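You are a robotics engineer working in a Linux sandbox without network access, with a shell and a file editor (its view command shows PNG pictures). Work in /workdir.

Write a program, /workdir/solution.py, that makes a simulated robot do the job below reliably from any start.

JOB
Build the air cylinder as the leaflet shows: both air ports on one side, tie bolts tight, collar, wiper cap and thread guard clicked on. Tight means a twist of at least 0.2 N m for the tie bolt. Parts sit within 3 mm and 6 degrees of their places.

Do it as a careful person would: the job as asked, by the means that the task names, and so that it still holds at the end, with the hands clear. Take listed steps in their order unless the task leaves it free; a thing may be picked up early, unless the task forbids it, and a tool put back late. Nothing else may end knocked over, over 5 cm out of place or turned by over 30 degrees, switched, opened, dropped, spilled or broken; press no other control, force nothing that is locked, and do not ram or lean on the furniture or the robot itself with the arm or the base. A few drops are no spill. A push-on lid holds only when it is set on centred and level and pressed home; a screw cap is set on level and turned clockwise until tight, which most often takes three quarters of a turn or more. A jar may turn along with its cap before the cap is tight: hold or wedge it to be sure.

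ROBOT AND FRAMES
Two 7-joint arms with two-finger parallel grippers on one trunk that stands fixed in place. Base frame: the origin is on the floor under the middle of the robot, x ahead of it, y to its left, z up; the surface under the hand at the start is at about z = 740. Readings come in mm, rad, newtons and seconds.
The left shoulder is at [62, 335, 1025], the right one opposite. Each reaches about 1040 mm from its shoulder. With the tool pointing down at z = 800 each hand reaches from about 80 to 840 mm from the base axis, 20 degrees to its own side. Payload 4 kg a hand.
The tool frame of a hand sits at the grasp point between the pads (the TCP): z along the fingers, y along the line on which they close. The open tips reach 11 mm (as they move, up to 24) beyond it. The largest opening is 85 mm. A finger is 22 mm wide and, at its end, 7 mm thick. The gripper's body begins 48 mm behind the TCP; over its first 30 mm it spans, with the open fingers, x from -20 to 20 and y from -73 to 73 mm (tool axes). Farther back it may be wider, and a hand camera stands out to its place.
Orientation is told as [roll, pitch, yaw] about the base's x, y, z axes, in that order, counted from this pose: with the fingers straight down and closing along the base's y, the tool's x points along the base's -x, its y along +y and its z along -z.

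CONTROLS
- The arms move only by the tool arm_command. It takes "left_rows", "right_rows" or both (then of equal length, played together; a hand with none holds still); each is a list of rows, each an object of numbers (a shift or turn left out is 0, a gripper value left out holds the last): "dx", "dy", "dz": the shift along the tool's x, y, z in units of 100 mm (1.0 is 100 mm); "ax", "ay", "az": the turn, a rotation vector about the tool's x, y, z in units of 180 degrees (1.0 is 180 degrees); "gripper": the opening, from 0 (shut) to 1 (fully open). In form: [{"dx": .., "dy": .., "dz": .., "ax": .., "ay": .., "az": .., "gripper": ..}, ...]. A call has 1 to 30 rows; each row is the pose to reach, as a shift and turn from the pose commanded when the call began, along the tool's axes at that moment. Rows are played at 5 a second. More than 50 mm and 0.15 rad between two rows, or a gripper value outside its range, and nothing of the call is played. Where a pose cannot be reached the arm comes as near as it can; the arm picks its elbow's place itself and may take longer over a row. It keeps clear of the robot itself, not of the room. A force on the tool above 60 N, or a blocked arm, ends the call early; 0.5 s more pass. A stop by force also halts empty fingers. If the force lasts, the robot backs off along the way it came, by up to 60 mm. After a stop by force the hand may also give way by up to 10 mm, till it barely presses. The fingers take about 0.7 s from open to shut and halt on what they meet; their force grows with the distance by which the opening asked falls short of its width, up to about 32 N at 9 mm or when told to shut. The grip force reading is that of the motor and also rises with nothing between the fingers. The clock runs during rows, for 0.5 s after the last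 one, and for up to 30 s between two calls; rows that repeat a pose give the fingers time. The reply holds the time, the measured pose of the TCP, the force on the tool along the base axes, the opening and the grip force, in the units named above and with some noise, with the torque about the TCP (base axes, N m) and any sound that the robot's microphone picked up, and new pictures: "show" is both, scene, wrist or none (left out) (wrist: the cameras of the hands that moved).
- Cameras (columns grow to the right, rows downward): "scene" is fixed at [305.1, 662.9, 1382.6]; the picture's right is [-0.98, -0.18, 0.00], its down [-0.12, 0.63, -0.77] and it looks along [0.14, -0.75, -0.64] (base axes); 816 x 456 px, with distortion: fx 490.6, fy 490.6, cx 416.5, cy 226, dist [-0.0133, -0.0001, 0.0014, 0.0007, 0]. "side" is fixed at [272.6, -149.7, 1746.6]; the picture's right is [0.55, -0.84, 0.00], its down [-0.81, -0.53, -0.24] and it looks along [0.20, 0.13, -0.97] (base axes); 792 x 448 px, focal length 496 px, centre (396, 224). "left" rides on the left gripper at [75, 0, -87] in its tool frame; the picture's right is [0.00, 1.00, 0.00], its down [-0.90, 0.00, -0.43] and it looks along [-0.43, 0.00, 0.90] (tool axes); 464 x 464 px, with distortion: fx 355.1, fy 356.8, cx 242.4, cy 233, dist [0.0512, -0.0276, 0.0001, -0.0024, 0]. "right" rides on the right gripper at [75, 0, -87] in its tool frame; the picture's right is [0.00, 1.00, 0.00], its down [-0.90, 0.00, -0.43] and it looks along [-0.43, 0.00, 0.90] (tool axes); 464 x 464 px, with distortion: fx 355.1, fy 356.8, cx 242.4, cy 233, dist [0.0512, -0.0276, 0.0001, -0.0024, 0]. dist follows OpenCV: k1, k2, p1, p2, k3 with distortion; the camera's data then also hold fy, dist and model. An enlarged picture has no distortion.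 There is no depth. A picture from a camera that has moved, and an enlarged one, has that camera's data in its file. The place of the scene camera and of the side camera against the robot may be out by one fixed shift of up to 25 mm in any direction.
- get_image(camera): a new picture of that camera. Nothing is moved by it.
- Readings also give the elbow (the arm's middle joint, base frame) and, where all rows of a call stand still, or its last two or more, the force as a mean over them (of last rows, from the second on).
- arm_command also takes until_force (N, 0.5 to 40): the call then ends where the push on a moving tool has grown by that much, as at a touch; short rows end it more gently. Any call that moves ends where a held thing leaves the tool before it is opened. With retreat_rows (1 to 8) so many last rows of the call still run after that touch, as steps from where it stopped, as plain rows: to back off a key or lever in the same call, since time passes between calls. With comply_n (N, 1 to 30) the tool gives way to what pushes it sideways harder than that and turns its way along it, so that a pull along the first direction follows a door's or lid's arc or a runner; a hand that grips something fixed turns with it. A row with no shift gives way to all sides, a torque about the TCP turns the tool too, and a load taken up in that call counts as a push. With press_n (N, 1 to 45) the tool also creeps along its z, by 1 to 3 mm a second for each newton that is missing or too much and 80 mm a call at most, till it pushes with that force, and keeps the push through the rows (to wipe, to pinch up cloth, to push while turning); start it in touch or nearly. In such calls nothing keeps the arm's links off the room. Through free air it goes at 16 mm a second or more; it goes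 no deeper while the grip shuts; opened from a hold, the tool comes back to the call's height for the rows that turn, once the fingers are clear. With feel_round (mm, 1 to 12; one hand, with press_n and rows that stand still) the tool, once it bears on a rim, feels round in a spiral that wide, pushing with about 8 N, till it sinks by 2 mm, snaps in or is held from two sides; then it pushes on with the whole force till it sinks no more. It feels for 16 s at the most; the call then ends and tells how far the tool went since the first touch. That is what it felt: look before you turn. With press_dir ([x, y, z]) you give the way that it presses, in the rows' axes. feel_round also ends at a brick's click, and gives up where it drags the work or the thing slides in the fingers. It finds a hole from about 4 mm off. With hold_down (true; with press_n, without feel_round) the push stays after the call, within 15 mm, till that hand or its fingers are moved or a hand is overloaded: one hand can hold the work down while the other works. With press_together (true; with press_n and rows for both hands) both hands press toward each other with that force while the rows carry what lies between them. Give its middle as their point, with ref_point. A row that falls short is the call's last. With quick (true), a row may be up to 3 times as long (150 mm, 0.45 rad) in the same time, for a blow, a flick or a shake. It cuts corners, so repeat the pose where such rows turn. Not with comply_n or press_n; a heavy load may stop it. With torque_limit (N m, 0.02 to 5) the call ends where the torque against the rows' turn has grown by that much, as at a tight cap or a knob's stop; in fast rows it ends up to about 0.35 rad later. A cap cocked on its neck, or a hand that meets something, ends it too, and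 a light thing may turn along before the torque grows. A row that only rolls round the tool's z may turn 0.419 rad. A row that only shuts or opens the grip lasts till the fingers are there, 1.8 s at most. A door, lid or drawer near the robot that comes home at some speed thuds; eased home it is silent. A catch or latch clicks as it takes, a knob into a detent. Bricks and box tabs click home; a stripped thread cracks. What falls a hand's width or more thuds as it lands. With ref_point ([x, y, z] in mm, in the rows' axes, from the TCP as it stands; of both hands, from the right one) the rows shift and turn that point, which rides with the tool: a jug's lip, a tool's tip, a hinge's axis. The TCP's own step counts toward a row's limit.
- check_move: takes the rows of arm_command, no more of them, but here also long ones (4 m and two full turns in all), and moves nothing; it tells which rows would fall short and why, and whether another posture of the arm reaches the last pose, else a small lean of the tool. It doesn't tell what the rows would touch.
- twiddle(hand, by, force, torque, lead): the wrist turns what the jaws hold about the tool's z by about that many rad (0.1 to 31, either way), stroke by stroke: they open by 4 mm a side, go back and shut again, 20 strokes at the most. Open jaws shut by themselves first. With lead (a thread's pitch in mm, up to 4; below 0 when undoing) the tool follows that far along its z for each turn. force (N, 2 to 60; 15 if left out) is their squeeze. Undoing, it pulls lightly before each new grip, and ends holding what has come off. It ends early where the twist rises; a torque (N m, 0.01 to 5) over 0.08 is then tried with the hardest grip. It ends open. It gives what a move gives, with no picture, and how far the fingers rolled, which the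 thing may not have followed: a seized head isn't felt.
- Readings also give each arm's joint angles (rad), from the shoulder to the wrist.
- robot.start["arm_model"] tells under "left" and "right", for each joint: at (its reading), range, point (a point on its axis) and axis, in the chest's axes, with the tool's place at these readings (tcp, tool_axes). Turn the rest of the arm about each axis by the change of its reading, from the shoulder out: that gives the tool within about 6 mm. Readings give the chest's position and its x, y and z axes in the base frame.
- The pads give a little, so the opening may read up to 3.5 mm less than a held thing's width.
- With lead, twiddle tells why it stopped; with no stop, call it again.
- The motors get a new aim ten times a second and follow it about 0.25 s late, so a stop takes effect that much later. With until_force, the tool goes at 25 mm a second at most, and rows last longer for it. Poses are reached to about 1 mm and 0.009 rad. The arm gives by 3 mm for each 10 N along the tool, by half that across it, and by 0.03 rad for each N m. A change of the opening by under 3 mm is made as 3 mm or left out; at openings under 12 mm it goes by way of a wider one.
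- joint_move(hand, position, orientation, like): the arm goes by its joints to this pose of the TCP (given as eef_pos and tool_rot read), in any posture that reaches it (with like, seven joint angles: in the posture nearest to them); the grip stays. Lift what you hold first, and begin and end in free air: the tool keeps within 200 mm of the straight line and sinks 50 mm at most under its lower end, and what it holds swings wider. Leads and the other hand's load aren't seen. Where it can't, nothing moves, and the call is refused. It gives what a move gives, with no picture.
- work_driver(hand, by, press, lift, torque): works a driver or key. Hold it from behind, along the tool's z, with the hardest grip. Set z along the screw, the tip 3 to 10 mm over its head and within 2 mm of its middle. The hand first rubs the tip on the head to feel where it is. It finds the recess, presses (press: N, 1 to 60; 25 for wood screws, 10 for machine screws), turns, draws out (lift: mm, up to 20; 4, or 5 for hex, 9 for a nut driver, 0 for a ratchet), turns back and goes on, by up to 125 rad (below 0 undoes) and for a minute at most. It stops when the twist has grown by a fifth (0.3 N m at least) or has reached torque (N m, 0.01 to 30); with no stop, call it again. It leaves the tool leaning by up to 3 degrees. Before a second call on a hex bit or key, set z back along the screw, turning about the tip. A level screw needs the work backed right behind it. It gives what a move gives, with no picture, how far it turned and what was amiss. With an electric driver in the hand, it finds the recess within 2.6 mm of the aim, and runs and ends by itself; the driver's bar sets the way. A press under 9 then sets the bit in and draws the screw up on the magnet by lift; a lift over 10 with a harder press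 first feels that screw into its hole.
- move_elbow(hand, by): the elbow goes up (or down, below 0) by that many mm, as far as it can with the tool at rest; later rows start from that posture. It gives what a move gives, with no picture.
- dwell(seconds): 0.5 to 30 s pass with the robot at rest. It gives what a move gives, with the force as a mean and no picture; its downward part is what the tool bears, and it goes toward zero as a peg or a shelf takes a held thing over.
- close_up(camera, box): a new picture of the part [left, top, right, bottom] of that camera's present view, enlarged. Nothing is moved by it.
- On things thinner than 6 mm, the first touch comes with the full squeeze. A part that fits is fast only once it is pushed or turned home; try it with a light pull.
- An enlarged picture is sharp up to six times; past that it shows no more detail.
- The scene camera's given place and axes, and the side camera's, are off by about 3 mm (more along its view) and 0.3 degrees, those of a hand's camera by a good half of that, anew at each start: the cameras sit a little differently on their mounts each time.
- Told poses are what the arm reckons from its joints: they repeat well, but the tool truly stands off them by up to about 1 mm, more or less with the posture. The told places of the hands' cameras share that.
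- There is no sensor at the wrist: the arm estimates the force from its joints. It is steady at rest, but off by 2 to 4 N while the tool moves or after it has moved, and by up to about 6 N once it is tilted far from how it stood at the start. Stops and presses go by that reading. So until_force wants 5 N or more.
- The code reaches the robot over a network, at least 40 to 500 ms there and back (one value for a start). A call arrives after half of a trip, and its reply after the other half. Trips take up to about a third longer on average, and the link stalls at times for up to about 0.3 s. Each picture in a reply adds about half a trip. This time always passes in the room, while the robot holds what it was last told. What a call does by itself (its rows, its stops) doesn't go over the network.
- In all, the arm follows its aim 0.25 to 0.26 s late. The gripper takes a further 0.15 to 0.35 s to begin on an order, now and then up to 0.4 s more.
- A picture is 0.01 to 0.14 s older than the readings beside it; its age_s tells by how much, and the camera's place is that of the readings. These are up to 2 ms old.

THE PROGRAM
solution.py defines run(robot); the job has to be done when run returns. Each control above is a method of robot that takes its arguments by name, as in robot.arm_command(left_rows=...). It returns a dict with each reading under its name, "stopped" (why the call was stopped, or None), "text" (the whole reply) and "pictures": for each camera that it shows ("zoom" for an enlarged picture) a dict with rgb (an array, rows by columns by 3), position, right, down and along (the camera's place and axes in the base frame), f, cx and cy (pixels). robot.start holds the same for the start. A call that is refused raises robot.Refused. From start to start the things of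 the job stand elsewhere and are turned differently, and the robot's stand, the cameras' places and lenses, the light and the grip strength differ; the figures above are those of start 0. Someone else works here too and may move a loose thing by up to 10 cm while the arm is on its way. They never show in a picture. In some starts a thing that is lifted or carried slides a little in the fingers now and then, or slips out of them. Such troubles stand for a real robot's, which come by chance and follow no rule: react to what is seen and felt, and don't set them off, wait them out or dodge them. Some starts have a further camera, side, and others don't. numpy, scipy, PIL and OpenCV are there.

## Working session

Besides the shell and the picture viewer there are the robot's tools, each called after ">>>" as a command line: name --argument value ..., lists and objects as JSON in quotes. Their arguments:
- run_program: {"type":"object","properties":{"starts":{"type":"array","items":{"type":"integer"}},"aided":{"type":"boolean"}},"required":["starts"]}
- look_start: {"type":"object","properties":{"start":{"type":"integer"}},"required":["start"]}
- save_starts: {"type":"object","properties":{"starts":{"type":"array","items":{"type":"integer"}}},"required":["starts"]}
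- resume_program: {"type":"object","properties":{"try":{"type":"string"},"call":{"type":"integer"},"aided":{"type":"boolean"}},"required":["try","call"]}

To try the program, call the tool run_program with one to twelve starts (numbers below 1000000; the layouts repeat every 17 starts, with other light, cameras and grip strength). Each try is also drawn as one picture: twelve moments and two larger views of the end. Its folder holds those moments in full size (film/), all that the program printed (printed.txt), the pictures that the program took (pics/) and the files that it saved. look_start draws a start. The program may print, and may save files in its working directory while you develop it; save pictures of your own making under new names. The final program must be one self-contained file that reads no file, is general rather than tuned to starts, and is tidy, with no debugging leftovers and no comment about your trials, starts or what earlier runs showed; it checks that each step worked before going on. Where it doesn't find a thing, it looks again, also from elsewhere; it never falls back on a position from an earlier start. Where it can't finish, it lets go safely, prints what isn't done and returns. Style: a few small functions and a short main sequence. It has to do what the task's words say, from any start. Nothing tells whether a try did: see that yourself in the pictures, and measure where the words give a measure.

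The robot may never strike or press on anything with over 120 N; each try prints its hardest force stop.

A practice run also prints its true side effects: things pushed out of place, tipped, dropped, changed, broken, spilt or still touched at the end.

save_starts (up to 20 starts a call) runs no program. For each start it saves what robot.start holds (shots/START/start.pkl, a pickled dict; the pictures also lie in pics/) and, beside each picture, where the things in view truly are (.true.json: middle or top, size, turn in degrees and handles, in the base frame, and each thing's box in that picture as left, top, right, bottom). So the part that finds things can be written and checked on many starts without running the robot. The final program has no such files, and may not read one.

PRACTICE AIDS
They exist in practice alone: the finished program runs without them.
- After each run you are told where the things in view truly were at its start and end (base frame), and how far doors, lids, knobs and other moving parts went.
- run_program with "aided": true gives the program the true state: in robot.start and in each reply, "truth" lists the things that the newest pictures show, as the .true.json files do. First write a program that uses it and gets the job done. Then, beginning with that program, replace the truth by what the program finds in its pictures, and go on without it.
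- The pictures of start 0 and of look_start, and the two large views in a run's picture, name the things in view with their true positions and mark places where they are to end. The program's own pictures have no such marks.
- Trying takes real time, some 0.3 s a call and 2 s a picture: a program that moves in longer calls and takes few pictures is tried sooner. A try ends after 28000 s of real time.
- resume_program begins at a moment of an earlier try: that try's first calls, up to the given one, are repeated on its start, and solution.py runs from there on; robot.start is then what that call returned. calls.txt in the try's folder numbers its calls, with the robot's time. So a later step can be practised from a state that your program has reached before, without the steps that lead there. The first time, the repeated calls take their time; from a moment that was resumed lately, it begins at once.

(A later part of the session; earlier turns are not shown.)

```bash
cd /workdir && cat src/e_arm.py src/f_plan.py
```

```text
# ---------------------------------------------------------------- the arms

CAMERA = np.array([75.0, 0.0, -87.0])
OPTICS = np.array([[0, 1, 0], [-0.9024, 0, -0.431], [-0.431, 0, 0.9024]])  # the camera's right, down and along
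UPPER_ARM, FOREARM, WRIST, EASY_REACH = 420.8, 314.3, 309.5, 722
OPEN = 85


def tip(opening):
    """How far the finger tips stand beyond the TCP."""
    return np.sqrt(57.15 ** 2 - (opening / 2 - 5.5) ** 2) - 32.25


def gripper(opening, end, step=np.inf, inset=0):
    """Solids of the hand in the tool frame, with the finger tips at `end`."""
    w = opening / 2
    finger = ((11, w + inset, w + 8, end - 14, end), (11, w + inset, w + 13, end - 38, end - 14), (18, w + inset, w + 30, -48, end - 36),
              (18, 42, 50 + 0.55 * w, -66, -48), (18, 42, 66 + 0.17 * w, -96, -66))
    body = ((-20, 20), (-42, 42), (-103, -48)), ((-55, -27), (-18, 18), (-121, -85)), ((65, 99), (-15, 15), (-119, -85))
    wrist = box((30, 77), (-48, 48), (-165, -140), 2 * step), np.vstack([circle(r, z) for r, z in (
        (38, -103), (38, -140), (46, -170), (46, -220), (50, -290), (50, -360))])
    return ([box((-x, x), (side * a, side * b), (low, high), step) for x, a, b, low, high in finger for side in (-1, 1)]
            + [box(*spans, step) for spans in body] + list(wrist))


class Arm:
    """An arm with its gripper and camera. `load` is the part that it holds, in the tool frame."""

    def __init__(self, robot, hand):
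        self.robot, self.hand, side = robot, hand, 1 if hand == 'left' else -1
        self.shoulder = robot.start['chest position'] + np.array([60, 330 * side, 0])
        self.rest, self.other_rest = np.array([240, 330 * side, 1120]), np.array([240, -330 * side, 1120])
        self.signs = np.array([-side, 1, side, 1, side, 1, side])
        self.lens, self.correction, self.grey = robot.start['pictures'][hand], np.zeros(6), None
        self.load, self.sounds, self.mount = None, '', LEVEL
        self.read(robot.start)
        self.mount = self.poses(self.joints[None])[1][0].T @ self.R

    def read(self, reply, aim=None):
        """Takes in a reply. `aim` is the pose that was commanded, and is kept unless the tool has not got there."""
        self.at = np.array(reply[self.hand + '_eef_pos'])
        self.R = Rotation.from_euler('xyz', reply[self.hand + '_tool_rot']).as_matrix() @ DOWN
        self.aim = aim if aim and not reply['stopped'] and np.linalg.norm(aim[0] - self.at) < 2.5 else (self.at, self.R)
        self.joints, self.width = reply[self.hand + '_joint angles'] * self.signs, reply[self.hand + '_width']
        self.sounds += str(reply.get('heard', ''))
        if self.load and self.width < 1.2:
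            name, self.load = self.load.name, None
            raise Trouble(f'the {name} slipped out of the fingers')
        return reply['stopped'] or ''

    def poses(self, joints):
        """The tool poses for rows of joint angles."""
        upper = Rotation.from_euler('ZYZ', joints[:, :3])
        fore = upper * Rotation.from_euler('Y', joints[:, 3:4])
        R = (fore * Rotation.from_euler('ZYZ', joints[:, 4:])).as_matrix() @ self.mount
        return self.shoulder + UPPER_ARM * upper.apply(UP) + FOREARM * fore.apply(UP) + WRIST * R[..., 2], R

    def posture(self, at, R):
        """The joint angles, elbow up, for one tool pose or for many."""
        d = at - WRIST * R[..., 2] - self.shoulder
        elbow = np.arccos(np.clip(((d * d).sum(-1) - UPPER_ARM ** 2 - FOREARM ** 2) / (2 * UPPER_ARM * FOREARM), -1, 1))
        swing = np.arctan2(d[..., 1], d[..., 0])
        lift = np.arctan2(gap(d, 0), d[..., 2]) - np.arctan2(FOREARM * np.sin(elbow), UPPER_ARM + FOREARM * np.cos(elbow))
        fore = Rotation.from_euler('ZY', np.stack([swing, lift + elbow], -1))
        wrist = (fore.inv() * Rotation.from_matrix(R @ self.mount.T)).as_euler('ZYZ')
        return np.concatenate([np.stack([swing, lift, 0 * lift, elbow], -1), wrist], -1)

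    def strain(self, at, R):
        """Zero for a comfortable pose, more near the joints' limits, and infinite beyond them."""
        elbow, twist, bend, roll = np.moveaxis(abs(self.posture(at, R)[..., 3:]), -1, 0)
        apart = np.minimum(gap(at, self.other_rest), gap(at - WRIST * R[..., 2], self.other_rest))
        room = np.array([elbow - 0.25, 2.5 - elbow, (2.8 - twist) / 3, bend - 0.25, 1.97 - bend, (2.8 - roll) / 1.5, apart / 300 - 0.7])
        return np.where(room.min(0) > 0, 2 * np.maximum(0, 0.4 - room).sum(0), np.inf)

    def within_reach(self, at, R):
        """The orientation tipped, wrist toward the shoulder, until the arm reaches the place in it."""
        for _ in range(2):
            d = at - WRIST * R[..., 2] - self.shoulder
            axis, excess = np.cross(R[..., 2], unit(d)), np.linalg.norm(d, axis=-1) - EASY_REACH
            R = turn(axis * np.clip(excess / WRIST / (axis * axis).sum(-1), 0, 0.5)[..., None]) @ R
        return R

    def play(self, path, opening=None, **options):
        """Runs through tool poses, and returns why it stopped early, if it did."""
        for first in range(0, len(path), 30):
            rows, (start, axes) = [], self.aim
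            for at, R in path[first:first + 30]:
                shift, spin = (at - start) @ axes / 100, Rotation.from_matrix(axes.T @ R).as_rotvec() / np.pi
                rows.append(dict(zip(('dx', 'dy', 'dz', 'ax', 'ay', 'az'), [*shift.tolist(), *spin.tolist()])))
            if opening is not None:
                rows[0]['gripper'] = min(float(opening) / OPEN, 1.0)
            reply = self.robot.arm_command(**{self.hand + '_rows': rows}, **options)
            stopped = self.read(reply, (at, R))
            if stopped:
                return stopped
        return ''

    def move(self, at, R=None, step=40, touch=None, opening=None):
        """Goes straight to a pose. With `touch` (N) it stops on contact, and tells whether it did."""
        R = self.aim[1] if R is None else R
        for _ in range(4):
            start, axes = self.aim
            spin = Rotation.from_matrix(R @ axes.T).as_rotvec()
            n = int(max(np.linalg.norm(at - start) / step, np.linalg.norm(spin) / 0.14)) + 1
            path = [(start + (at - start) * k / n, turn(spin * k / n) @ axes) for k in [*range(1, n + 1), n]]
            stopped = self.play(path, opening, **({'until_force': touch} if touch else {}))
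            if touch and 'force' in stopped:
                return True
            if stopped and 'held thing' not in stopped:
                raise Trouble(stopped)
            if not stopped and np.linalg.norm(at - self.at) < 2.5:
                return False
        raise Trouble(f'the {self.hand} hand falls short of its goal')

    def jump(self, at, R):
        """Goes to a pose by the joints."""
        stopped = self.read(self.robot.joint_move(
            hand=self.hand, position=at.tolist(), orientation=Rotation.from_matrix(R @ DOWN).as_euler('xyz').tolist(),
            like=(self.posture(at, R) * self.signs).tolist()), (at, R))
        if stopped and 'held thing' not in stopped:
            raise Trouble(stopped)
        if stopped:
            self.jump(at, R)

    def rise(self, height):
        self.move(self.aim[0] + height * UP, step=8)

    def grip(self, opening):
        self.load = None
        self.play([self.aim] * 4, opening)

    def press(self, force):
        """Pushes straight down with a steady force."""
        self.play([self.aim] * 9, press_n=force, press_dir=(-UP @ self.R).tolist())

    def held(self):
        return Part(self.load.name, self.at + self.R @ self.load.at, self.R @ self.load.Q)

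    def solids(self):
        return [self.at + solid @ self.R.T for solid in gripper(self.width, tip(self.width) + 1)[:11]]

    def picture(self):
        return View(self.robot.get_image(camera=self.hand)['pictures'][self.hand], self.correction).hide_hand(self.solids())

    def zoom(self, points, margin):
        """An enlarged picture of these points and of so many mm round them."""
        d = ((points - self.at) @ self.R - CAMERA) @ OPTICS.T
        scale, side = self.lens['f'] / d[:, 2:].clip(20), len(self.lens['rgb']) - 1
        uv = [self.lens['cx'], self.lens['cy']] + scale * d[:, :2]
        low, high = (uv - margin * scale).min(0).clip(0, side), (uv + margin * scale).max(0).clip(0, side)
        size = int(max(side / 6, *(high - low)))
        left, top = ((low + high - size) / 2).clip(0, side - size).astype(int).tolist()
        reply = self.robot.close_up(camera=self.hand, box=[left, top, left + size, top + size])
        return View(reply['pictures']['zoom'], self.correction, self.grey).hide_hand(self.solids())


# ---------------------------------------------------------------- planning

@dataclass(frozen=True)
class Recipe:
    """How a part is held and set in. Heights count from its underside."""
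    width: float            # between the pads while it is held
    tips: float = 1         # height of the finger tips
    aim: float = 0          # how far above its seat it is brought before it is let go
    slop: float = 2         # how much higher than that it may come to rest
    free: float = 0         # the height on the cylinder from which it may be left to slide down
    squeeze: float = 0      # the opening that is asked for to hold it
    lean: float = 0.6       # the most that the hand may lean
    sides: tuple = ()       # heights at which it may also be held from the side
    inside: bool = False    # held by its bore, so that it stays round
    clicks: bool = False


RECIPES = {
    'base': Recipe(80, 15, lean=0.45),
    'barrel seal': Recipe(31, 0.5, aim=3, slop=8, squeeze=35, lean=0, inside=True),
    'bumper ring': Recipe(31, aim=6.5, squeeze=31, lean=0.45),
    'piston rod': Recipe(16, 131, aim=-4, slop=14, sides=(110, 85)),
    'piston seal': Recipe(48.8, free=84, lean=0.75),
    'guide ring': Recipe(48.8, free=84, lean=0.75),
    'magnet ring': Recipe(47, free=84, lean=0.75),
    'piston disc': Recipe(48.3, free=180),
    'collar': Recipe(28, aim=2, free=180, clicks=True),
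    'barrel': Recipe(57, 85, free=58, sides=(70,)),
    'stepped seal': Recipe(26.4, 1.5, aim=5.5, free=138, lean=0.45),
    'head': Recipe(34, 28, aim=-2, slop=5, lean=0.45),
    'tie bolt': Recipe(24.6, 149, aim=-2, slop=12, sides=(154,)),
    'guide bush': Recipe(23.2, 18, aim=-2, slop=4.5, sides=(22,)),
    'wiper cap': Recipe(32.4, 2, aim=5, slop=6, clicks=True),
    'thread guard': Recipe(19, 4, aim=8, slop=7, clicks=True),
}
CRUISE = 960  # things are carried above this height
SPINS = np.radians(np.arange(0, 360, 15))


def spread(name):
    """The opening with which a part is approached and let go."""
    recipe = RECIPES[name]
    return 26 if recipe.inside else min(OPEN, max(recipe.width, 2 * SHAPES[name].face[1] * (recipe.tips < 2)) + 14)


@lru_cache(None)
def cloud(opening, width):
    """Points on the hand, and for each the clearance that it should keep below itself."""
    P = np.vstack(gripper(opening, tip(width), 8, 3))
    return P, 0.15 * (tip(width) - P[:, 2])


def upright_grasp(name, lean, tips, width):
    """A part in the frame of a hand that leans over it, with the fingers' lowest corner at height `tips`."""
    R = tool(0, lean)
    contact, corner = R @ [6 * np.sign(lean), 0, tip(width)], R @ [11 * np.sign(lean), 0, tip(width)]
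    return Part(name, np.array([*contact[:2], corner[2] - tips]) @ R, R.T)


def grasps(name):
    recipe = RECIPES[name]
    found = [upright_grasp(name, lean, recipe.tips, recipe.width)
             for lean in (0, 0.07, -0.07, 0.15, -0.15, 0.3, -0.3, 0.45, -0.45, 0.6, -0.6, 0.75, -0.75) if abs(lean) <= recipe.lean]
    for height, lean, side in product(recipe.sides, (0.8, 1.05, 1.3, 1.57, 1.85, 2.1), (-1, 1)):
        R = tool(0, side * lean)
        found.append(Part(name, np.array([0, 0, tip(recipe.width) - 7]) - height * UP @ R, R.T))
    return found


def tool_pose(grasp, part, spin=LEVEL):
    """Where the tool is while it has this grasp on the part, for one spin about the part's axis or for many."""
    R = part.Q @ spin @ grasp.Q.T
    return part.at - R @ grasp.at, R


def placed(points, at, R):
    return at[..., None, :] + points @ np.swapaxes(R, -1, -2)


def way_up(arm, at, R, points, floor):
    """Poses that take the points straight up above `floor`, tipped where the arm's reach ends."""
    height = np.maximum(floor - placed(points, at, R)[..., 2].min(-1), 0)[..., None]
    return [(at + share * height * UP, arm.within_reach(at + share * height * UP, R)) for share in (0.25, 0.5, 0.75, 1)]


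def effort(arm, relief, at, R, hand, lift=0, load=None):
    """The cost of working at each of these tool poses, of rising from it by `lift`, and of the way on up."""
    cost = 1.5 * np.arccos(np.clip(-R[:, 2, 2], -1, 1)) + arm.strain(at, R) + arm.strain(at + lift * UP, R)
    k = np.isfinite(cost)
    if k.any():
        points = np.vstack([hand[0][::2], *(load.solids() if load else [])])
        way = way_up(arm, (at + lift * UP)[k], R[k], points, CRUISE)
        crowding = relief.crowding(placed(hand[0], at[k], R[k]), hand[1])
        for stop, tipped in way:
            angle = np.linalg.norm(tipped[..., 2] - R[k, :, 2], axis=1)
            if angle.max() > 0.01:
                crowding = np.maximum(crowding, np.where(angle > 0.01, relief.crowding(placed(points, stop, tipped)), 0))
        cost[k] += crowding + angle + arm.strain(stop, tipped) / 2
    return cost


def clearing(part):
    """How far above the grasp the hand looks at a part, which is also how far it first lifts it."""
    return max(50, part.shape.height - RECIPES[part.name].tips + 25) if tilt(part.Q) < 0.2 else 70


@dataclass
class Plan:
    cost: float
    arm: Arm = None
    grasp: Part = None
    spin: np.ndarray = None  # about the part's axis, between its pose in the grasp and its goal
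    rise: float = 0          # how far above its aim the part is let go, for the hand to stay off the rod


def plan_carry(cell, part, goal, entry, recipe):
    """The cheapest way to carry a part to `goal`, coming down from the height `entry`."""
    bench, hand = cell.bench, cloud(spread(part.name), recipe.width)
    spins = np.array([rz(a) for a in ((0, np.pi) if part.name == 'base' else SPINS)])
    around, beside = bench.relief([part]), bench.relief([part] + bench.flush_with(goal))
    best, aim = Plan(np.inf), goal.raised(max(recipe.aim, 0))
    for arm, grasp in product(cell.arms, grasps(part.name)):
        take = effort(arm, around, *tool_pose(grasp, part, spins), hand, clearing(part), grasp)
        if take.min() >= best.cost:
            continue
        at, R = tool_pose(grasp, aim, spins)
        rises = beside.rises(placed(hand[0][hand[0][:, 2] < -47], at, R)).clip(0)[..., None] * bool(recipe.free)
        rise, clear = rises[3], np.minimum(rises[-1], rises[3] + 20)
        put = effort(arm, beside, at + clear * UP, R, hand, np.maximum(entry + 12 - aim.at[2] - clear, 0), grasp)
        put += (0.01 * rise + 8 * (rise > max(TABLE + recipe.free - aim.at[2], 0)))[:, 0]
        i, j = [(take + put).argmin()] * 2 if part.shape.plate else (take.argmin(), put.argmin())
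        cost = take[i] + put[j] + cell.change_over(arm)
        if cost < best.cost:
            best = Plan(cost, arm, Part(part.name, grasp.at, grasp.Q @ spins[i].T), spins[j] @ spins[i].T, rise[j, 0])
    return best


def plan_look(cell, arms, target, yaws, leans, distances):
    """The cost, the arm and the tool pose of the best view of a point."""
    choices = list(product(yaws, leans, distances))
    R = np.array([tool(yaw, lean) for yaw, lean, _ in choices])
    at = np.array([target - Rk @ (CAMERA + distance * OPTICS[2]) for Rk, (_, _, distance) in zip(R, choices)])
    liking = np.array([abs(lean - leans[0]) * 5 + abs(distance - distances[0]) / 80 for _, lean, distance in choices])
    relief, eyes = cell.bench.relief(), at + R @ CAMERA
    in_way = Relief(cell.bench.beside(target)).rises(np.linspace(target, eyes, 40, axis=1)[:, 8:])[5] > 0
    costs = np.array([effort(arm, relief, at, R, cloud(OPEN, OPEN)) + liking + 4 * in_way + cell.change_over(arm) for arm in arms])
    i, k = np.unravel_index(costs.argmin(), costs.shape)
    return costs[i, k], arms[i], at[k], R[k]


def remoteness(cell, places):
    """How far beyond the comfortable reach of both arms these places lie."""
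    near, far = np.sort([gap(places, arm.shoulder) for arm in cell.arms], 0)
    return np.maximum(0, far - 620) + 3 * np.maximum(0, near - 610)


def free_spots(cell, part, Q):
    """Clear places on the table for a part in this orientation, the best first, with their costs."""
    places, relief, r = cell.bench.free_places(), cell.bench.relief([part]), 0.7 * part.shape.radius
    outline = np.vstack([box((-r, r), (-r, r), (0, part.shape.height), 14), *part.shape.hulls]) @ Q.T
    room = relief.room(places[:, None] + outline).min(1)
    costs = np.where(room > 8, 60 / room.clip(1, 70) + remoteness(cell, places) / 15 + gap(places, [450, 0, 0]) / 300, np.inf)
    spots, underside = [], (np.vstack(part.shape.hulls) @ Q.T)[:, 2].min()
    while len(spots) < 3 and np.isfinite(costs.min()):
        k = costs.argmin()
        spots.append((costs[k], Part(part.name, places[k] - underside * UP, Q)))
        costs[gap(places, places[k]) < 50] = np.inf
    return spots


def plan_aside(cell, part):
    """The cheapest way to carry a part to a clear place, and that place. A lying part may be turned round."""
    recipe, options = replace(RECIPES[part.name], aim=0, free=0), [(np.inf, Plan(np.inf), None)]
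    for k in range(4 if tilt(part.Q) > 0.2 else 1):
        for cost, goal in free_spots(cell, part, rz(k * np.pi / 2) @ part.Q):
            plan = plan_carry(cell, part, goal.raised(1), TABLE, recipe)
            options.append((cost + plan.cost + 3 * goal.Q[0, 2], plan, goal))
    return min(options, key=lambda t: t[0])[1:]
```

```bash
cd /workdir && cat src/g_moves.py src/h_job.py
```

```text
# ---------------------------------------------------------------- moving and looking

class Cell:
    """The robot at its bench. One arm works at a time while the other one rests."""

    def __init__(self, robot):
        self.robot, self.bench = robot, Bench()
        self.arms = Arm(robot, 'left'), Arm(robot, 'right')
        self.faults = Trouble, robot.Refused

    def change_over(self, arm):
        return 0.5 * (gap(arm.at, arm.rest) < 10)

    def park(self, but=None):
        for arm in self.arms[::-1]:
            if arm is not but and gap(arm.at, arm.rest) > 10:
                self.swing(arm, arm.rest, tool(np.pi), None if arm.load else OPEN)

    def travel(self, arm, at, R, opening=None):
        self.park(but=arm)
        self.swing(arm, at, R, opening)

    def swing(self, arm, at, R, opening):
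        """Goes up, across by the joints on a path that is clear, and carefully down to a pose."""
        relief = self.bench.relief()
        points = np.vstack([cloud(OPEN, 0)[0][::3], *(arm.load.solids() if arm.load else [])])

        def route(at, R, floor, inward):
            way = way_up(arm, at, R, points, floor)
            top, tipped = way[-1]
            inside = top + inward * unit(([400, 0, 0] - top) * [1, 1, 0])
            return (way[-1:] if np.allclose(tipped, R) else way) + [(inside, tipped)] * (inward > 0)

        for floor, inward in ((CRUISE, 0), (CRUISE + 40, 0), (CRUISE + 40, 60), (CRUISE + 80, 90)):
            for stop, tipped in route(*arm.aim, floor, inward):
                if np.linalg.norm(stop - arm.at) > 3:
                    arm.move(stop, tipped)
            *down, top = route(at, R, floor, inward)
            if relief.crowding(placed(points, *arm.poses(np.linspace(arm.joints, arm.posture(*top), 24)))).max() < 1:
                break
        arm.jump(*top)
        for pose in down[::-1] + [(at, R)]:
            if arm.move(*pose, touch=12, opening=opening):
                raise Trouble('something is in the way of the hand')


def survey(cell, shift):
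    """Pictures the bench from above with both hands. Returns the names of the parts that are not found."""
    R, views = tool(np.pi, -0.445), []
    cell.park()
    for arm, places in zip(cell.arms, (((450, 180), (700, 180), (450, -80)), ((700, -100), (720, -360), (450, -350)))):
        for place in places:
            at = np.append(np.add(place, shift), 1190) - R @ CAMERA
            cell.travel(arm, at, arm.within_reach(at, R), OPEN)
            views.append(arm.picture())
        arm.grey = np.median([view.grey for view in views[-3:]], 0)
    return cell.bench.update(views)


def look(cell, arm, part, reach, play):
    """A close look at a part: its pose, how well that fits, and the picture."""
    view = arm.zoom(part.showpiece(), reach + 4)
    view.hide(cell.bench.in_front_of(part, part.point([0, 0, part.shape.face[2]])[2]))
    view.hide(arm.held().solids() if arm.load else [])
    at, Q, score = view.fit(part.shape, part.at, part.Q, reach, play)
    return Part(part.name, at, Q), score, view


def locate_cylinder(cell, arm):
    """Measures where the cylinder stands, if the arm's camera has enough of it in sight."""
    anchor = cell.bench.anchor()
    seen, score, view = look(cell, arm, anchor, 6, (2, 2, 0.4, 0, 0, 0.03))
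    if view.in_sight(anchor) > 0.3:
        if score < 0.2:
            raise Trouble('the cylinder does not stand where it stood')
        cell.bench.shift_cylinder(anchor, seen.at, seen.Q)


def calibrate(cell, arm):
    """Finds how the arm's camera truly sits on its mount, by looking at one part from four sides."""
    def plan(part):
        return [plan_look(cell, [arm], part.point([0, 0, part.shape.face[2]]), SPINS[6 * k:6 * k + 5], (0, 0.2, -0.2, -0.4),
                          np.array([0, 30, -30, 70]) + (190, 260)[k % 2]) for k in range(4)]

    def misses(x):
        spots = []
        for picture, spot in sightings:
            told, true = View(picture), View(picture, x[:6])
            spots.append(true.eye + true.axes @ told.axes.T @ (spot - told.eye) - x[6:])
        return np.r_[np.ravel(spots) / 0.2, x[:3] / 2, x[3:6] / 0.25, (x[8] - part.point(mark)[2]) / 0.5]

    parts = [p for p in cell.bench.built + cell.bench.loose if p.name in ('base', 'head', 'piston disc', 'guide ring', 'magnet ring')]
    part = min(parts, key=lambda p: max(gap(p.at, arm.shoulder), 560) + 150 * (not p.shape.plate))
    mark, sightings, arm.correction = [0, 0, part.shape.face[2]], [], np.zeros(6)
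    for cost, _, at, R in plan(part):
        if np.isfinite(cost):
            cell.travel(arm, at, R, OPEN)
            seen, score, view = look(cell, arm, part, 9, (3, 3, 3, 0.003, 0.003, 0.05))
            if score < 0.2:
                raise Trouble(f'the {part.name} is not where it was')
            sightings.append((view.told, seen.point(mark)))
    if len(sightings) < 3:
        raise Trouble(f'the {part.name} cannot be seen from enough sides')
    arm.correction = least_squares(misses, np.r_[np.zeros(6), sightings[0][1]]).x[:6]


def measure_load(arm):
    """Measures how the held part sits in the fingers."""
    part, shape = arm.held(), arm.load.shape
    soft = RECIPES[part.name].tips < 2 and not RECIPES[part.name].inside and arm.width < 1.7 * shape.radius
    squash = arm.R @ np.diag([1, (arm.width / 2 + 0.4) / shape.radius if soft else 1, 1]) @ arm.R.T
    view = arm.zoom(part.showpiece(), 8)
    at, Q, score = view.fit(shape, part.at, squash @ part.Q, 4, (1.5, 1, 1.5, 0.015, 0.05, 0.015), 4.5, arm.R)
    Q = np.linalg.solve(squash, Q) if soft else Q
    Q = Rotation.from_matrix(Q).as_matrix()
    if part.name == 'tie bolt':
        knob = at + 154 * Q[:, 2]
        view = arm.zoom(knob + np.outer([-154, -134], part.Q[:, 2]), 14)
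        foot = view.search(shape, knob - 154 * part.Q[:, 2], part.Q, 10, pivot=154)[0]
        Q = turn(np.cross(part.Q[:, 2], unit(knob - foot))) @ part.Q
        at = knob - 154 * Q[:, 2]
    if score * colour_match(view, Part(part.name, at, squash @ Q)) < 0.1:
        raise Trouble(f'the {part.name} is not seen in the fingers')
    arm.load = Part(part.name, (at - arm.at) @ arm.R, arm.R.T @ Q)


def pick(cell, part, plan):
    """Looks at a part once more from close by, grips it and lifts it."""
    arm, recipe, lift = plan.arm, RECIPES[part.name], clearing(part) * UP
    at, R = tool_pose(plan.grasp, part)
    cell.travel(arm, at + lift, R, spread(part.name))
    play = (2, 2, 0.3, 0, 0, 0.05 * bool(part.shape.plate)) if tilt(part.Q) < 0.01 else (2, 2, 1, 0.04, 0.04, 0.04)
    seen, score, view = look(cell, arm, part, 8, play)
    if score * colour_match(view, seen) < 0.12:
        raise Trouble(f'the {part.name} is not where it was')
    part.at, part.Q = seen.at, seen.Q
    at, R = tool_pose(plan.grasp, part)
    arm.move(at + lift - 10 * UP, R)
    if arm.move(at - 4 * recipe.inside * UP, step=4, touch=6) and arm.at[2] > at[2] + 2.5:
        raise Trouble(f'the fingers do not get down round the {part.name}')
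    arm.grip(recipe.squeeze)
    if abs(arm.width - max(recipe.width, recipe.squeeze)) > 2.5 + 0.06 * recipe.width:
        arm.grip(spread(part.name))
        raise Trouble(f'the fingers missed the {part.name}')
    (cell.bench.loose if part in cell.bench.loose else cell.bench.built).remove(part)
    arm.load = Part(part.name, (part.at - arm.at) @ arm.R, arm.R.T @ part.Q)
    arm.move(at + 20 * UP, step=5)
    arm.move(at + lift, step=15)


def put(cell, plan, goal, entry, recipe):
    """Lowers the held part from the height `entry` to the pose that `goal()` gives, and lets go of it."""
    arm, name = plan.arm, plan.arm.load.name

    def pose(height):
        return tool_pose(arm.load, goal().raised(height - goal().at[2]), plan.spin)

    cell.travel(arm, *pose(entry + 12))
    for nudge in ((0, 0), (0, 0), (1.5, 0), (-1.5, 0), (0, 1.5), (0, -1.5)):
        measure_load(arm)
        if cell.bench.flush_with(goal()):
            locate_cylinder(cell, arm)
        aim, aside = goal().at[2] + recipe.aim + plan.rise, np.append(nudge, 0)
        at, R = pose(max(entry, aim) + 5)
        arm.move(at + aside, R, step=15)
        arm.move(pose(aim)[0] + aside, step=3, touch=6)
        if arm.held().at[2] < aim + recipe.slop + plan.rise / 2:
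            break
        arm.move(pose(entry + 12)[0] + aside, step=8)
    else:
        raise Trouble(f'the {name} does not go in')
    if recipe.clicks and not recipe.free:
        arm.press(25)
    arm.grip(spread(name))
    arm.rise(25)


def set_aside(cell, part, plan, goal):
    """Carries a part to another place on the table."""
    pick(cell, part, plan)
    put(cell, plan, lambda: goal, goal.at[2], replace(RECIPES[part.name], aim=-3, slop=8, free=0, clicks=False))
    (cell.bench.built if part.name == 'base' else cell.bench.loose).append(goal)


def put_down(cell, arm):
    """Sets the held part on a clear place of the table."""
    part = arm.held()
    part.Q = rz(heading(part.Q)) if tilt(part.Q) < 0.5 else part.Q
    recipe = replace(RECIPES[part.name], aim=-3, slop=10, free=0, clicks=False)
    hand, spins, relief = cloud(spread(part.name), recipe.width), np.array([rz(a) for a in SPINS]), cell.bench.relief()
    options = [(cost + effort(arm, relief, *tool_pose(arm.load, goal.raised(2), spins), hand, 12, arm.load), goal)
               for cost, goal in free_spots(cell, part, part.Q)]
    costs, goal = min(options, key=lambda t: t[0].min())
    goal.Q = goal.Q @ spins[costs.argmin()]
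    at, R = tool_pose(arm.load, goal)
    cell.travel(arm, at + 25 * UP, R)
    arm.move(at - 4 * UP, step=3, touch=6)
    arm.grip(spread(part.name))
    (cell.bench.built if part.name == 'base' else cell.bench.loose).append(goal)


# ---------------------------------------------------------------- the job

# The steps of the leaflet: each part, and where it sits above the underside of the base.
STACK = (('barrel seal', 34), ('bumper ring', 40), ('piston rod', 24), ('piston seal', 53), ('guide ring', 62),
         ('magnet ring', 72), ('piston seal', 80), ('piston disc', 89), ('collar', 98), ('barrel', 38), ('stepped seal', 128),
         ('head', 131))
TOP = (('guide bush', 152), ('wiper cap', 169), ('thread guard', 184))
CROSSWISE = (0, 2, 1, 3)  # the corners of the head, in the order in which their bolts are worked on
BOLT_START = 30           # the height of a bolt's tip where its thread takes
RUN_DOWN = 33.5           # how far a bolt turns until it is about to bear on the head
TIGHT = 0.32              # N m
ATTEMPTS = 6
SHIFTS = ((0, 0), (-50, 60), (20, -50))


def seat(bench, name, height, corner=None):
    """The pose that a part is to have on the cylinder."""
    anchor = bench.anchor()
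    place = np.zeros(3) if corner is None else rz(corner * np.pi / 2) @ HOLE
    return Part(name, np.append(anchor.point(place)[:2], bench.base.at[2] + height), anchor.Q)


def inspect(cell, goal):
    """Looks for a part on the cylinder, at or above the pose that `goal()` gives. None if it is seen from neither of two sides."""
    face, yaws = goal().shape.face[2] * UP, SPINS
    for _ in range(2):
        _, arm, at, R = plan_look(cell, cell.arms, goal().at + face + 10 * UP, yaws, (0.3, 0.15, 0.45, 0), (210, 250, 290, 330))
        cell.travel(arm, at, R, OPEN)
        locate_cylinder(cell, arm)
        home = goal()
        view = arm.zoom(np.vstack([home.showpiece(), home.raised(45).showpiece()]), 6)
        view.hide(cell.bench.in_front_of(None, (home.at + face)[2]))
        found = [judge(view, home.raised(h), 0.7) for h in np.arange(-3, 48, 1.5)]
        if max(score for score, _ in found) < 0.25 and home.shape.height < 15:
            found += [judge(view, Part(home.name, home.at + h * UP, rz(a) @ ry(slope)), 2.5)
                      for h, a, slope in product(np.arange(1, 48, 3), SPINS[::3], (0.15, 0.3))]
        score, part = max(found, key=lambda t: t[0])
        if score > 0.12:
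            return Part(part.name, *view.fit(part.shape, part.at, part.Q, 1, (0.4, 0.4, 2, 0.03, 0.03, 0.03))[:2])
        yaws = yaws[np.cos(yaws - heading(R @ DOWN)) < 0.4]


def seated(part, goal):
    twist = abs(heading(part.Q @ goal.Q.T)) if part.shape.plate else 0
    return abs(part.at[2] - goal.at[2]) < 3 and tilt(part.Q) < 0.08 and twist < 0.022


def press_home(cell, part, home):
    """Pushes a part down with the tips of the fingers, which straddle the rod; one of them meets its high side."""
    opening, top = 2 * part.shape.face[0] + 2.3, part.shape.height
    above = part.at[2] - home.at[2] + 20
    hand, spins = cloud(opening + 10, opening), np.array([rz(a) for a in SPINS])
    relief, options = cell.bench.relief(cell.bench.flush_with(part)), []
    for arm, lean in product(cell.arms, (0, 0.3, -0.3, 0.56, -0.56, 0.7, -0.7)):
        R = spins @ tool(0, lean)
        at = home.at + top * UP - R @ [11 * np.sign(lean), 0, tip(opening)]
        costs = effort(arm, relief, at, R, hand, above) + cell.change_over(arm) + 20 * abs(spins[..., 0] @ part.Q[:, 2])
        options.append((costs.min(), arm, at[costs.argmin()], R[costs.argmin()]))
    cost, arm, at, R = min(options, key=lambda t: t[0])
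    if np.isfinite(cost):
        cell.travel(arm, at + above * UP, R, opening + 11)
        arm.grip(opening)
        arm.move(at - 3 * UP, step=3, touch=6)
        arm.press(25)
        arm.rise(15)
        arm.grip(opening + 11)


def fetch(cell, goal):
    """Carries a loose part of the right kind to the cylinder, by way of a place on the table if one arm can't."""
    bench, name = cell.bench, goal().name
    entry = max(s[:, 2].max() for part in bench.built for s in part.solids())
    if name == 'tie bolt':
        entry = bench.anchor().at[2] + bench.anchor().shape.plate

    def best():
        options = [(plan_carry(cell, part, goal(), entry, RECIPES[name]), part) for part in bench.loose if part.name == name]
        return min(options, key=lambda t: t[0].cost, default=(Plan(np.inf), None))

    plan, part = best()
    if part and plan.cost > 8:
        detour, spot = plan_aside(cell, part)
        if detour.cost < plan.cost - 6:
            set_aside(cell, part, detour, spot)
            plan, part = best()
    if plan.arm is None:
        raise Trouble(f'no arm can bring the {name} to the cylinder' if part else f'the {name} is not found')
    pick(cell, part, plan)
    put(cell, plan, goal, entry, RECIPES[name])


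def mount(cell, again, name, height, corner=None):
    """Sets one part in its place and checks that it sits there."""
    def goal():
        return seat(cell.bench, name, height, corner)

    def unclicked():
        return RECIPES[name].clicks and not any('snap' in arm.sounds for arm in cell.arms)

    part = inspect(cell, goal) if again else None
    if part is None:
        for arm in cell.arms:
            arm.sounds = ''
        fetch(cell, goal)
        part = inspect(cell, goal)
    if part and (unclicked() or not seated(part, goal())) and name != 'tie bolt':
        press_home(cell, part, goal())
        part = inspect(cell, goal)
    if part is None:
        raise Trouble(f'the {name} is not seen on the cylinder')
    if not seated(part, goal()) or unclicked():
        raise Trouble(f'the {name} is not home')
    cell.bench.built.append(Part(name, goal().at, rz(heading(part.Q))))


def screw(cell, bolt, angle):
    """Turns a bolt clockwise by `angle`, or until it is tight. Returns how far it went and whether it is tight."""
    grasp, spins = upright_grasp('tie bolt', 0, 151, 24.6), np.array([rz(a) for a in SPINS])
    at, R = tool_pose(grasp, bolt, spins)
    relief = cell.bench.relief([bolt] + cell.bench.flush_with(bolt))
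    costs = np.array([effort(arm, relief, at, R, cloud(38, 24.6), 30) + arm.strain(at, rz(1.3) @ R) + arm.strain(at, rz(-1.3) @ R)
                      + cell.change_over(arm) for arm in cell.arms])
    i, k = np.unravel_index(costs.argmin(), costs.shape)
    arm = cell.arms[i]
    cell.travel(arm, at[k] + 30 * UP, R[k], 38)
    locate_cylinder(cell, arm)
    if arm.move(tool_pose(grasp, bolt)[0], step=4, touch=6):
        raise Trouble('the fingers do not get down round the knob')
    turned, stopped = 0, ''
    while angle - turned > 0.2 and not stopped:
        reply = cell.robot.twiddle(hand=arm.hand, by=float(min(angle - turned, 31)), force=25, torque=TIGHT, lead=1)
        turned, stopped = turned + reply['fingers rolled'], arm.read(reply)
        bolt.at = bolt.at - reply['fingers rolled'] / (2 * np.pi) * UP
    arm.rise(25)
    return turned, 'torque' in stopped


def tighten(cell, again):
    """Runs the bolts down, then goes round them crosswise until none of them gives any more."""
    bolts = [part for part in cell.bench.built if part.name == 'tie bolt']
    for bolt in bolts:
        left = RUN_DOWN - (cell.bench.base.at[2] + BOLT_START - bolt.at[2]) * 2 * np.pi
        if left > 1:
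            screw(cell, bolt, left)
    for _ in range(8):
        results = [screw(cell, bolt, 2.5) for bolt in bolts]
        if all(tight and turned < 1 for turned, tight in results):
            return
    raise Trouble('the bolts do not get tight')


def get_ready(cell, again):
    """Finds the parts, calibrates the cameras, and brings the base within reach of both arms if it is far off."""
    for arm in cell.arms:
        arm.read(cell.robot.move_elbow(hand=arm.hand, by=100))
    missing = True
    for shift in SHIFTS:
        missing = missing and survey(cell, shift)
    if missing:
        raise Trouble('not found: ' + ', '.join(missing))
    for arm in cell.arms[::-1]:
        if not arm.correction.any():
            calibrate(cell, arm)
    base = cell.bench.base
    if remoteness(cell, base.at) > 80:
        plan, spot = plan_aside(cell, base)
        if plan.arm and remoteness(cell, spot.at) < remoteness(cell, base.at) - 50:
            set_aside(cell, base, plan, spot)


def persist(cell, task, *args):
    """Carries out a task. After a trouble it empties the hand, looks the bench over, and tries again."""
    for attempt in range(ATTEMPTS):
        try:
            for arm in cell.arms:
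                if arm.load:
                    put_down(cell, arm)
            if attempt and task is not get_ready:
                survey(cell, SHIFTS[(attempt - 1) % 3])
            return task(cell, attempt > 0, *args)
        except cell.faults as fault:
            print(f'Trouble: {fault}')
    raise Trouble('it went wrong too often')


def leave(cell):
    """Lets go of whatever is held, and takes the hands clear."""
    try:
        for arm in cell.arms:
            if arm.load:
                put_down(cell, arm)
        cell.park()
    except cell.faults as fault:
        print(f'The hands could not be parked: {fault}')


def run(robot):
    cell = Cell(robot)
    steps = [('find the parts', get_ready)]
    steps += [(f'mount the {name}', mount, name, height) for name, height in STACK]
    steps += [(f'set in tie bolt {k + 1}', mount, 'tie bolt', BOLT_START, corner) for k, corner in enumerate(CROSSWISE)]
    steps += [('tighten the tie bolts', tighten)]
    steps += [(f'mount the {name}', mount, name, height) for name, height in TOP]
    try:
        while steps:
            persist(cell, *steps[0][1:])
            steps.pop(0)
        print('The cylinder is assembled.')
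    except Trouble:
        print('Not done: ' + '; '.join(step[0] for step in steps))
    leave(cell)
```

```bash
cd /workdir && cat build.py dev.py ed.py lg.sh sf.py x1.py && ls && ls runs | tail -30 && nproc && free -g
```

```text
# usage: build.py [final] [skip] [last=N] [resume=runs/dir:step]
import sys,glob,pickle
a=dict((x.split('=')+[1])[:2] for x in sys.argv[1:])
s=''.join(open(f).read() for f in sorted(glob.glob('/workdir/src/*.py')))
if 'final' not in a:
    res=None
    if 'resume' in a:
        d,k=a['resume'].split(':'); res=pickle.load(open(d+'/dev.pkl','rb'))['states'][int(k)]; print('resume at call',res['call'])
    s+=f"\n\nSKIP={'skip' in a}; LAST={a.get('last',99)}; RESUME={res!r}\n"+open('/workdir/dev.py').read()
    if 'extra' in a: s+=open(a['extra']).read()
compile(s,'solution.py','exec'); open('/workdir/solution.py','w').write(s); print(len(s.split('\n')),'lines')


# ================= development only
import time as _time, pickle as _pickle, base64 as _b64, traceback as _tb, os as _os
np.set_printoptions(precision=2, suppress=True, linewidth=250)
_LOG = open('log.txt', 'w'); _S = dict(calls=0, t=0, depth=0)
def log(*a): print(*a, file=_LOG, flush=True)
def _deg(Q): return np.degrees([-Q[1, 2], Q[0, 2], heading(Q)]).round(1)
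class _Robot:
    def __init__(s, r): s.r = r; s.start = r.start; s.Refused = r.Refused
    def __getattr__(s, name):
        def call(**kw):
            _S['calls'] += 1
            try: r = getattr(s.r, name)(**kw)
            except s.r.Refused as e:
                log(f"  #{_S['calls']} {name} REFUSED {e}"); raise
            _S.setdefault('replies', {})[_S['calls']] = (name, {k: ({c: {x: y for x, y in p.items() if x != 'rgb'} for c, p in v.items()} if k == 'pictures' else v) for k, v in r.items()})
            _S['t'] = r.get('t', _S['t']); h = kw.get('hand') or kw.get('camera') or ('left' if 'left_rows' in kw else 'right')
            if name in ('close_up', 'get_image'): log(f"  #{_S['calls']} {name} {h}")
            else:
                extra = ' '.join(f'{k}={kw[k]}' for k in ('until_force', 'press_n', 'by') if k in kw)
                log(f"  #{_S['calls']} {name[:5]} {h[0]} t{r['t']} n{len(kw.get(h + '_rows', []))} {extra} p{r[h + '_eef_pos']} F{r[h + '_force']} w{r[h + '_width']}",
                    *([f"rolled {r['fingers rolled']}"] if 'fingers rolled' in r else []), *(['STOP ' + r['stopped'][:70]] if r['stopped'] else []), *([f"HEARD {r['heard']}"] if r.get('heard') else []))
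            return r
        return call
_read = Arm.read
def _read2(self, reply, aim=None):
    old = getattr(self, 'aim', None)
    try: return _read(self, reply, aim)
    finally:
        if aim and old and not reply['stopped']: _S.setdefault('errs', []).append((np.linalg.norm(aim[0] - old[0]), *(self.at - aim[0]), *Rotation.from_matrix(self.R @ aim[1].T).as_rotvec()))
        if 'short' in reply['text'] or 'not reach' in reply['text']: log('   TEXT', [l for l in reply['text'].split('\n') if 'short' in l])
Arm.read = _read2
_fit = View.fit
def _fit2(self, shape, at, Q, *a, **k):
    r = _fit(self, shape, at, Q, *a, **k); name = [n for n in SHAPES if SHAPES[n] is shape][0]; p = Part(name, r[0], r[1])
    try: extra = f'col {colour_match(self, p):.2f} vis {self.in_sight(p):.2f}'
    except Exception: extra = ''
    log(f"    fit {name} {r[0]} moved {r[0] - at} rot {_deg(r[1])} score {r[2]:.2f} {extra}")
    _S.setdefault('fits', []).append((_S['calls'], name, at, Q, r[0], r[1], r[2], self.eye, self.axes, self.grey, np.packbits(self.hidden)))
    return r
View.fit = _fit2
def _wrap(name, show):
    f = globals()[name]
    def g(*a, **k):
        log(f'>> {name}', show(*a, **k)); r = f(*a, **k)
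        if name in ('inspect',): log(f'<< {name}', r and (r.at - a[1]().at, _deg(r.Q @ a[1]().Q.T)))
        if name in ('survey',):
            log('<< survey missing', r, 'rack', a[0].bench.rack[0], '; '.join(f'{p.name} {p.at.round()} {tilt(p.Q):.2f}' for p in a[0].bench.built + a[0].bench.loose))
        if name == 'calibrate': log('<< cal', a[1].correction)
        if name == 'measure_load': log('<< load', a[0].load.at, 'world tilt', _deg(a[0].held().Q))
        if name == 'screw': log('<< screw', r)
        return r
    globals()[name] = g
def _lean(plan, part): return round(float(np.arccos(-tool_pose(plan.grasp, part)[1][2, 2])), 2)
_wrap('pick', lambda c, part, plan: f'{part.name} {part.at} {plan.arm.hand} cost {plan.cost:.1f} lean {_lean(plan, part)} rise {plan.rise:.0f}')
_wrap('put', lambda c, plan, goal, entry, r: f'goal {goal().at} entry {entry:.0f}')
for _n in ('inspect', 'survey', 'calibrate', 'measure_load', 'screw', 'press_home', 'put_down', 'set_aside'): _wrap(_n, lambda *a, **k: '')
_persist = persist
def _dump(cell):
    b = cell.bench; P = lambda L: [(p.name, p.at.tolist(), p.Q.tolist()) for p in L]
    return dict(rack=[x.tolist() for x in b.rack], leaflet=[x.tolist() for x in b.leaflet], loose=P(b.loose), built=P(b.built),
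                arms=[(a.correction.tolist(), a.grey.tolist(), a.mount.tolist(), {k: a.lens[k] for k in ('f', 'cx', 'cy')}) for a in cell.arms])
def persist(cell, task, *args):
    _S['step'] = _S.get('step', -1) + 1
    if RESUME and _S['step'] < RESUME['step']: return
    if RESUME and _S['step'] == RESUME['step']:
        b = cell.bench; P = lambda L: [Part(n, np.array(a), np.array(Q)) for n, a, Q in L]
        b.rack, b.leaflet = [tuple(map(np.array, RESUME[k])) for k in ('rack', 'leaflet')]; b.loose, b.built = P(RESUME['loose']), P(RESUME['built'])
        for a, (c, g, m, l) in zip(cell.arms, RESUME['arms']): a.correction, a.grey, a.mount = np.array(c), np.array(g), np.array(m)
    log(f"==== step {_S['step']} {task.__name__} {args} call {_S['calls']} t {_S['t']} real {_time.time() - _S['t0']:.0f}")
    if cell.bench.rack: _S.setdefault('states', {})[_S['step']] = dict(_dump(cell), step=_S['step'], call=_S['calls'])
    if _S['step'] > LAST: raise Trouble('stop')
    if task is tighten and SKIP: return
    return _persist(cell, task, *args)
_print = print
def print(*a, **k):
    if 'file' not in k: log('!!', *a); _print(f"[{_S.get('step')}#{_S['calls']}]", str(a[0])[:90])
    else: _print(*a, **k)
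_run = run
_judge = judge
def judge(view, part, reach):
    r = _judge(view, part, reach)
    if reach in (0.7, 2.5): _S.setdefault('judged', []).append((r[0], r[1], view))
    return r
_inspect = inspect
def inspect(cell, goal):
    _S['judged'] = []; r = _inspect(cell, goal)
    if _S['judged']:
        s, p, v = max(_S['judged'], key=lambda t: t[0]); log(f'   judged {s:.2f} dz {p.at[2] - goal().at[2]:.1f} col {colour_match(v, p):.2f} vis {v.in_sight(p):.2f}')
        if r is None: _S.setdefault('fits', []).append((_S['calls'], p.name, goal().at, p.Q, p.at, p.Q, s, v.eye, v.axes, v.grey, np.packbits(v.hidden)))
    return r
def run(robot):
    _S['t0'] = _time.time()
    if RESUME:
        _S['calls'] = RESUME['call']
        robot.start['pictures'] = {h: dict(RESUME['arms'][i][3], rgb=np.zeros((464, 464, 3))) for i, h in enumerate(('left', 'right'))}
    try: _run(_Robot(robot))
    except Exception:
        log(_tb.format_exc()); _print(_tb.format_exc()[-500:])
    _pickle.dump({k: _S.get(k) for k in ('fits', 'states', 'errs', 'replies')}, open('dev.pkl', 'wb'))
    _print('t', _S['t'], 'real', round(_time.time() - _S['t0']), 'calls', _S['calls'])
def sub(p,a,b,n=1):
    s=open(p).read(); assert a in s,(p,a); open(p,'w').write(s.replace(a,b) if n==0 else s.replace(a,b,n))
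def between(p,a,b,new):
    s=open(p).read(); i=s.index(a); j=s.index(b,i) if b else len(s); open(p,'w').write(s[:i]+new+s[j:])
A_,B_,C_,D_,E_,F_,G_,H_=['/workdir/src/'+n for n in ('a_geometry.py','b_view.py','c_find.py','d_bench.py','e_arm.py','f_plan.py','g_moves.py','h_job.py')]
#!/bin/bash
# lg.sh run_start from to
d=$(ls -d runs/${1/_/_start})
awk -v a=$2 -v b=$3 '/^  #/{c=substr($1,2)+0} c>=a && c<=b' $d/log.txt | sed -e 's/arm_c/c/; s/until_force=/uf/; s/  */ /g' | cut -c1-${4:-170}
# show fits: sf.py runs/dir [from] [to] [name]
import sys,ol,pickle,cv2,numpy as np,glob
from mont import montage
g=ol.src()
def fits(d,lo=0,hi=1e9,name=''):
    D=pickle.load(open(d+'/dev.pkl','rb')); zs=sorted(glob.glob(d+'/pics/*zoom.png'),key=lambda f:int(f.split('/')[-1].split('_')[0]))
    calls=[int(l.split()[0].strip('#')) for l in open(d+'/log.txt') if l.split()[1:2]==['close_up']]
    zs=zs[len(zs)-len(calls):]
    for f in D['fits']:
        if lo<=f[0]<=hi and name in f[1] and f[0] in calls:
            v=g['View'](ol.load(zs[calls.index(f[0])])); v.eye,v.axes,v.grey=f[7:10]; v.hidden=np.unpackbits(f[10])[:v.hidden.size].reshape(v.hidden.shape).copy()
            yield f,v
if __name__=='__main__':
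    ims,labs=[],[]
    for spec in sys.argv[1:]:
        a=spec.split(':'); d=glob.glob('runs/'+a[0].replace('_','_*')+'*')[0]
        for f,v in fits(d,int(a[1]) if a[1:] else 0,int(a[2]) if a[2:] else int(a[1]) if a[1:] else 1e9,a[3] if a[3:] else ''):
            im=ol.draw(v,[(g['SHAPES'][f[1]],f[4],f[5],(0,255,0))],1.0)
            cs=cv2.findContours(v.hidden,cv2.RETR_EXTERNAL,cv2.CHAIN_APPROX_SIMPLE)[0]; cv2.drawContours(im,cs,-1,(0,0,255),1)
            ims.append(im); labs.append(f'{a[0]} #{f[0]} {f[1]} {f[6]:.2f}')
    n=len(ims); montage(ims,'m1.png',min(n,3 if n<=9 else 4),1.0 if n<=9 else 0.8,labs); print(n)


def mount(cell, again, name, height, corner=None):
    part = [p for p in cell.bench.loose if p.name == name][0]
    arm = cell.arms[0]; R = tool(np.pi * 0.8)
    def tcp(): return part.at + tip(26) * UP
    cell.travel(arm, tcp() + 50 * UP, R, 24)
    res = []
    for k, (op, dz) in enumerate([(32, 0.3), (33, 0.3), (35, 0.3), (38, 0.3), (45, 0.3), (33, 1), (35, 1), (33, 0), (35, 0)]):
        log('-- variant', op, dz)
        seen, score, view = look(cell, arm, part, 8, (2, 2, 0.3, 0, 0, 0))
        if score < 0.3: break
        part.at = seen.at; part.at[2] = 753.7
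        at = tcp()
        arm.move(at + 10 * UP, R, opening=24)
        arm.move(at - 4 * UP, step=2, touch=5); z = arm.at[2]
        if dz: arm.move(arm.aim[0] + dz * UP)
        arm.play([arm.aim] * 4, op); w0 = arm.width
        arm.load = Part(name, (part.at - arm.at) @ arm.R, arm.R.T @ part.Q); l0 = arm.load.at
        try:
            arm.move(at + 20 * UP, step=5); arm.move(at + 120 * UP, step=40); arm.move(at + 20 * UP, step=40)
            measure_load(arm)
            res.append(f'{op}/{dz}: z{z:.1f}>{_S["fits"][-1][6]:.2f} w{w0}>{arm.width} l{(arm.load.at).round(1)} t{np.degrees(tilt(arm.held().Q)):.0f}')
        except Trouble as e:
            res.append(f'{op}/{dz}: z{z:.1f} w{w0} LOST')
        arm.move(at + 1 * UP, step=3, touch=6)
        arm.grip(24); arm.move(at + 50 * UP, step=8)
        log(res[-1])
    _print('\n'.join(res))
ba.py
ba2.py
benches.pkl
build.py
calL0.npy
cand.pkl
core.py
dev.py
dv.py
ed.py
exp1.py
exp2.py
exp3.py
exp3_full.py
exp4.py
exp5.py
exp_common.py
fitlib.py
lay.py
lg.sh
m1.png
m2.png
meas.py
mont.py
ol.py
pics
runs
sf.py
shots
solution.py
src
start0
t1.py
t2.py
t3.py
t4.py
t5.py
t6.py
t7.py
t8.py
t9.py
vt.py
x1.py
xlib.py
025_start17
025_start18
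025_start19
025_start20
026_start21
026_start22
026_start23
026_start24
026_start25
026_start27
026_start29
026_start30
026_start32
026_start33
027_start34
028_start34
028_start35
029_start34
029_start35
029_start36
029_start37
030_start34
030_start35
030_start36
030_start37
031_start34
032_start34
032_start35
032_start36
032_start37
2
               total        used        free      shared  buff/cache   available
Mem:               3           0           3           0           0           3
Swap:              0           0           0
```

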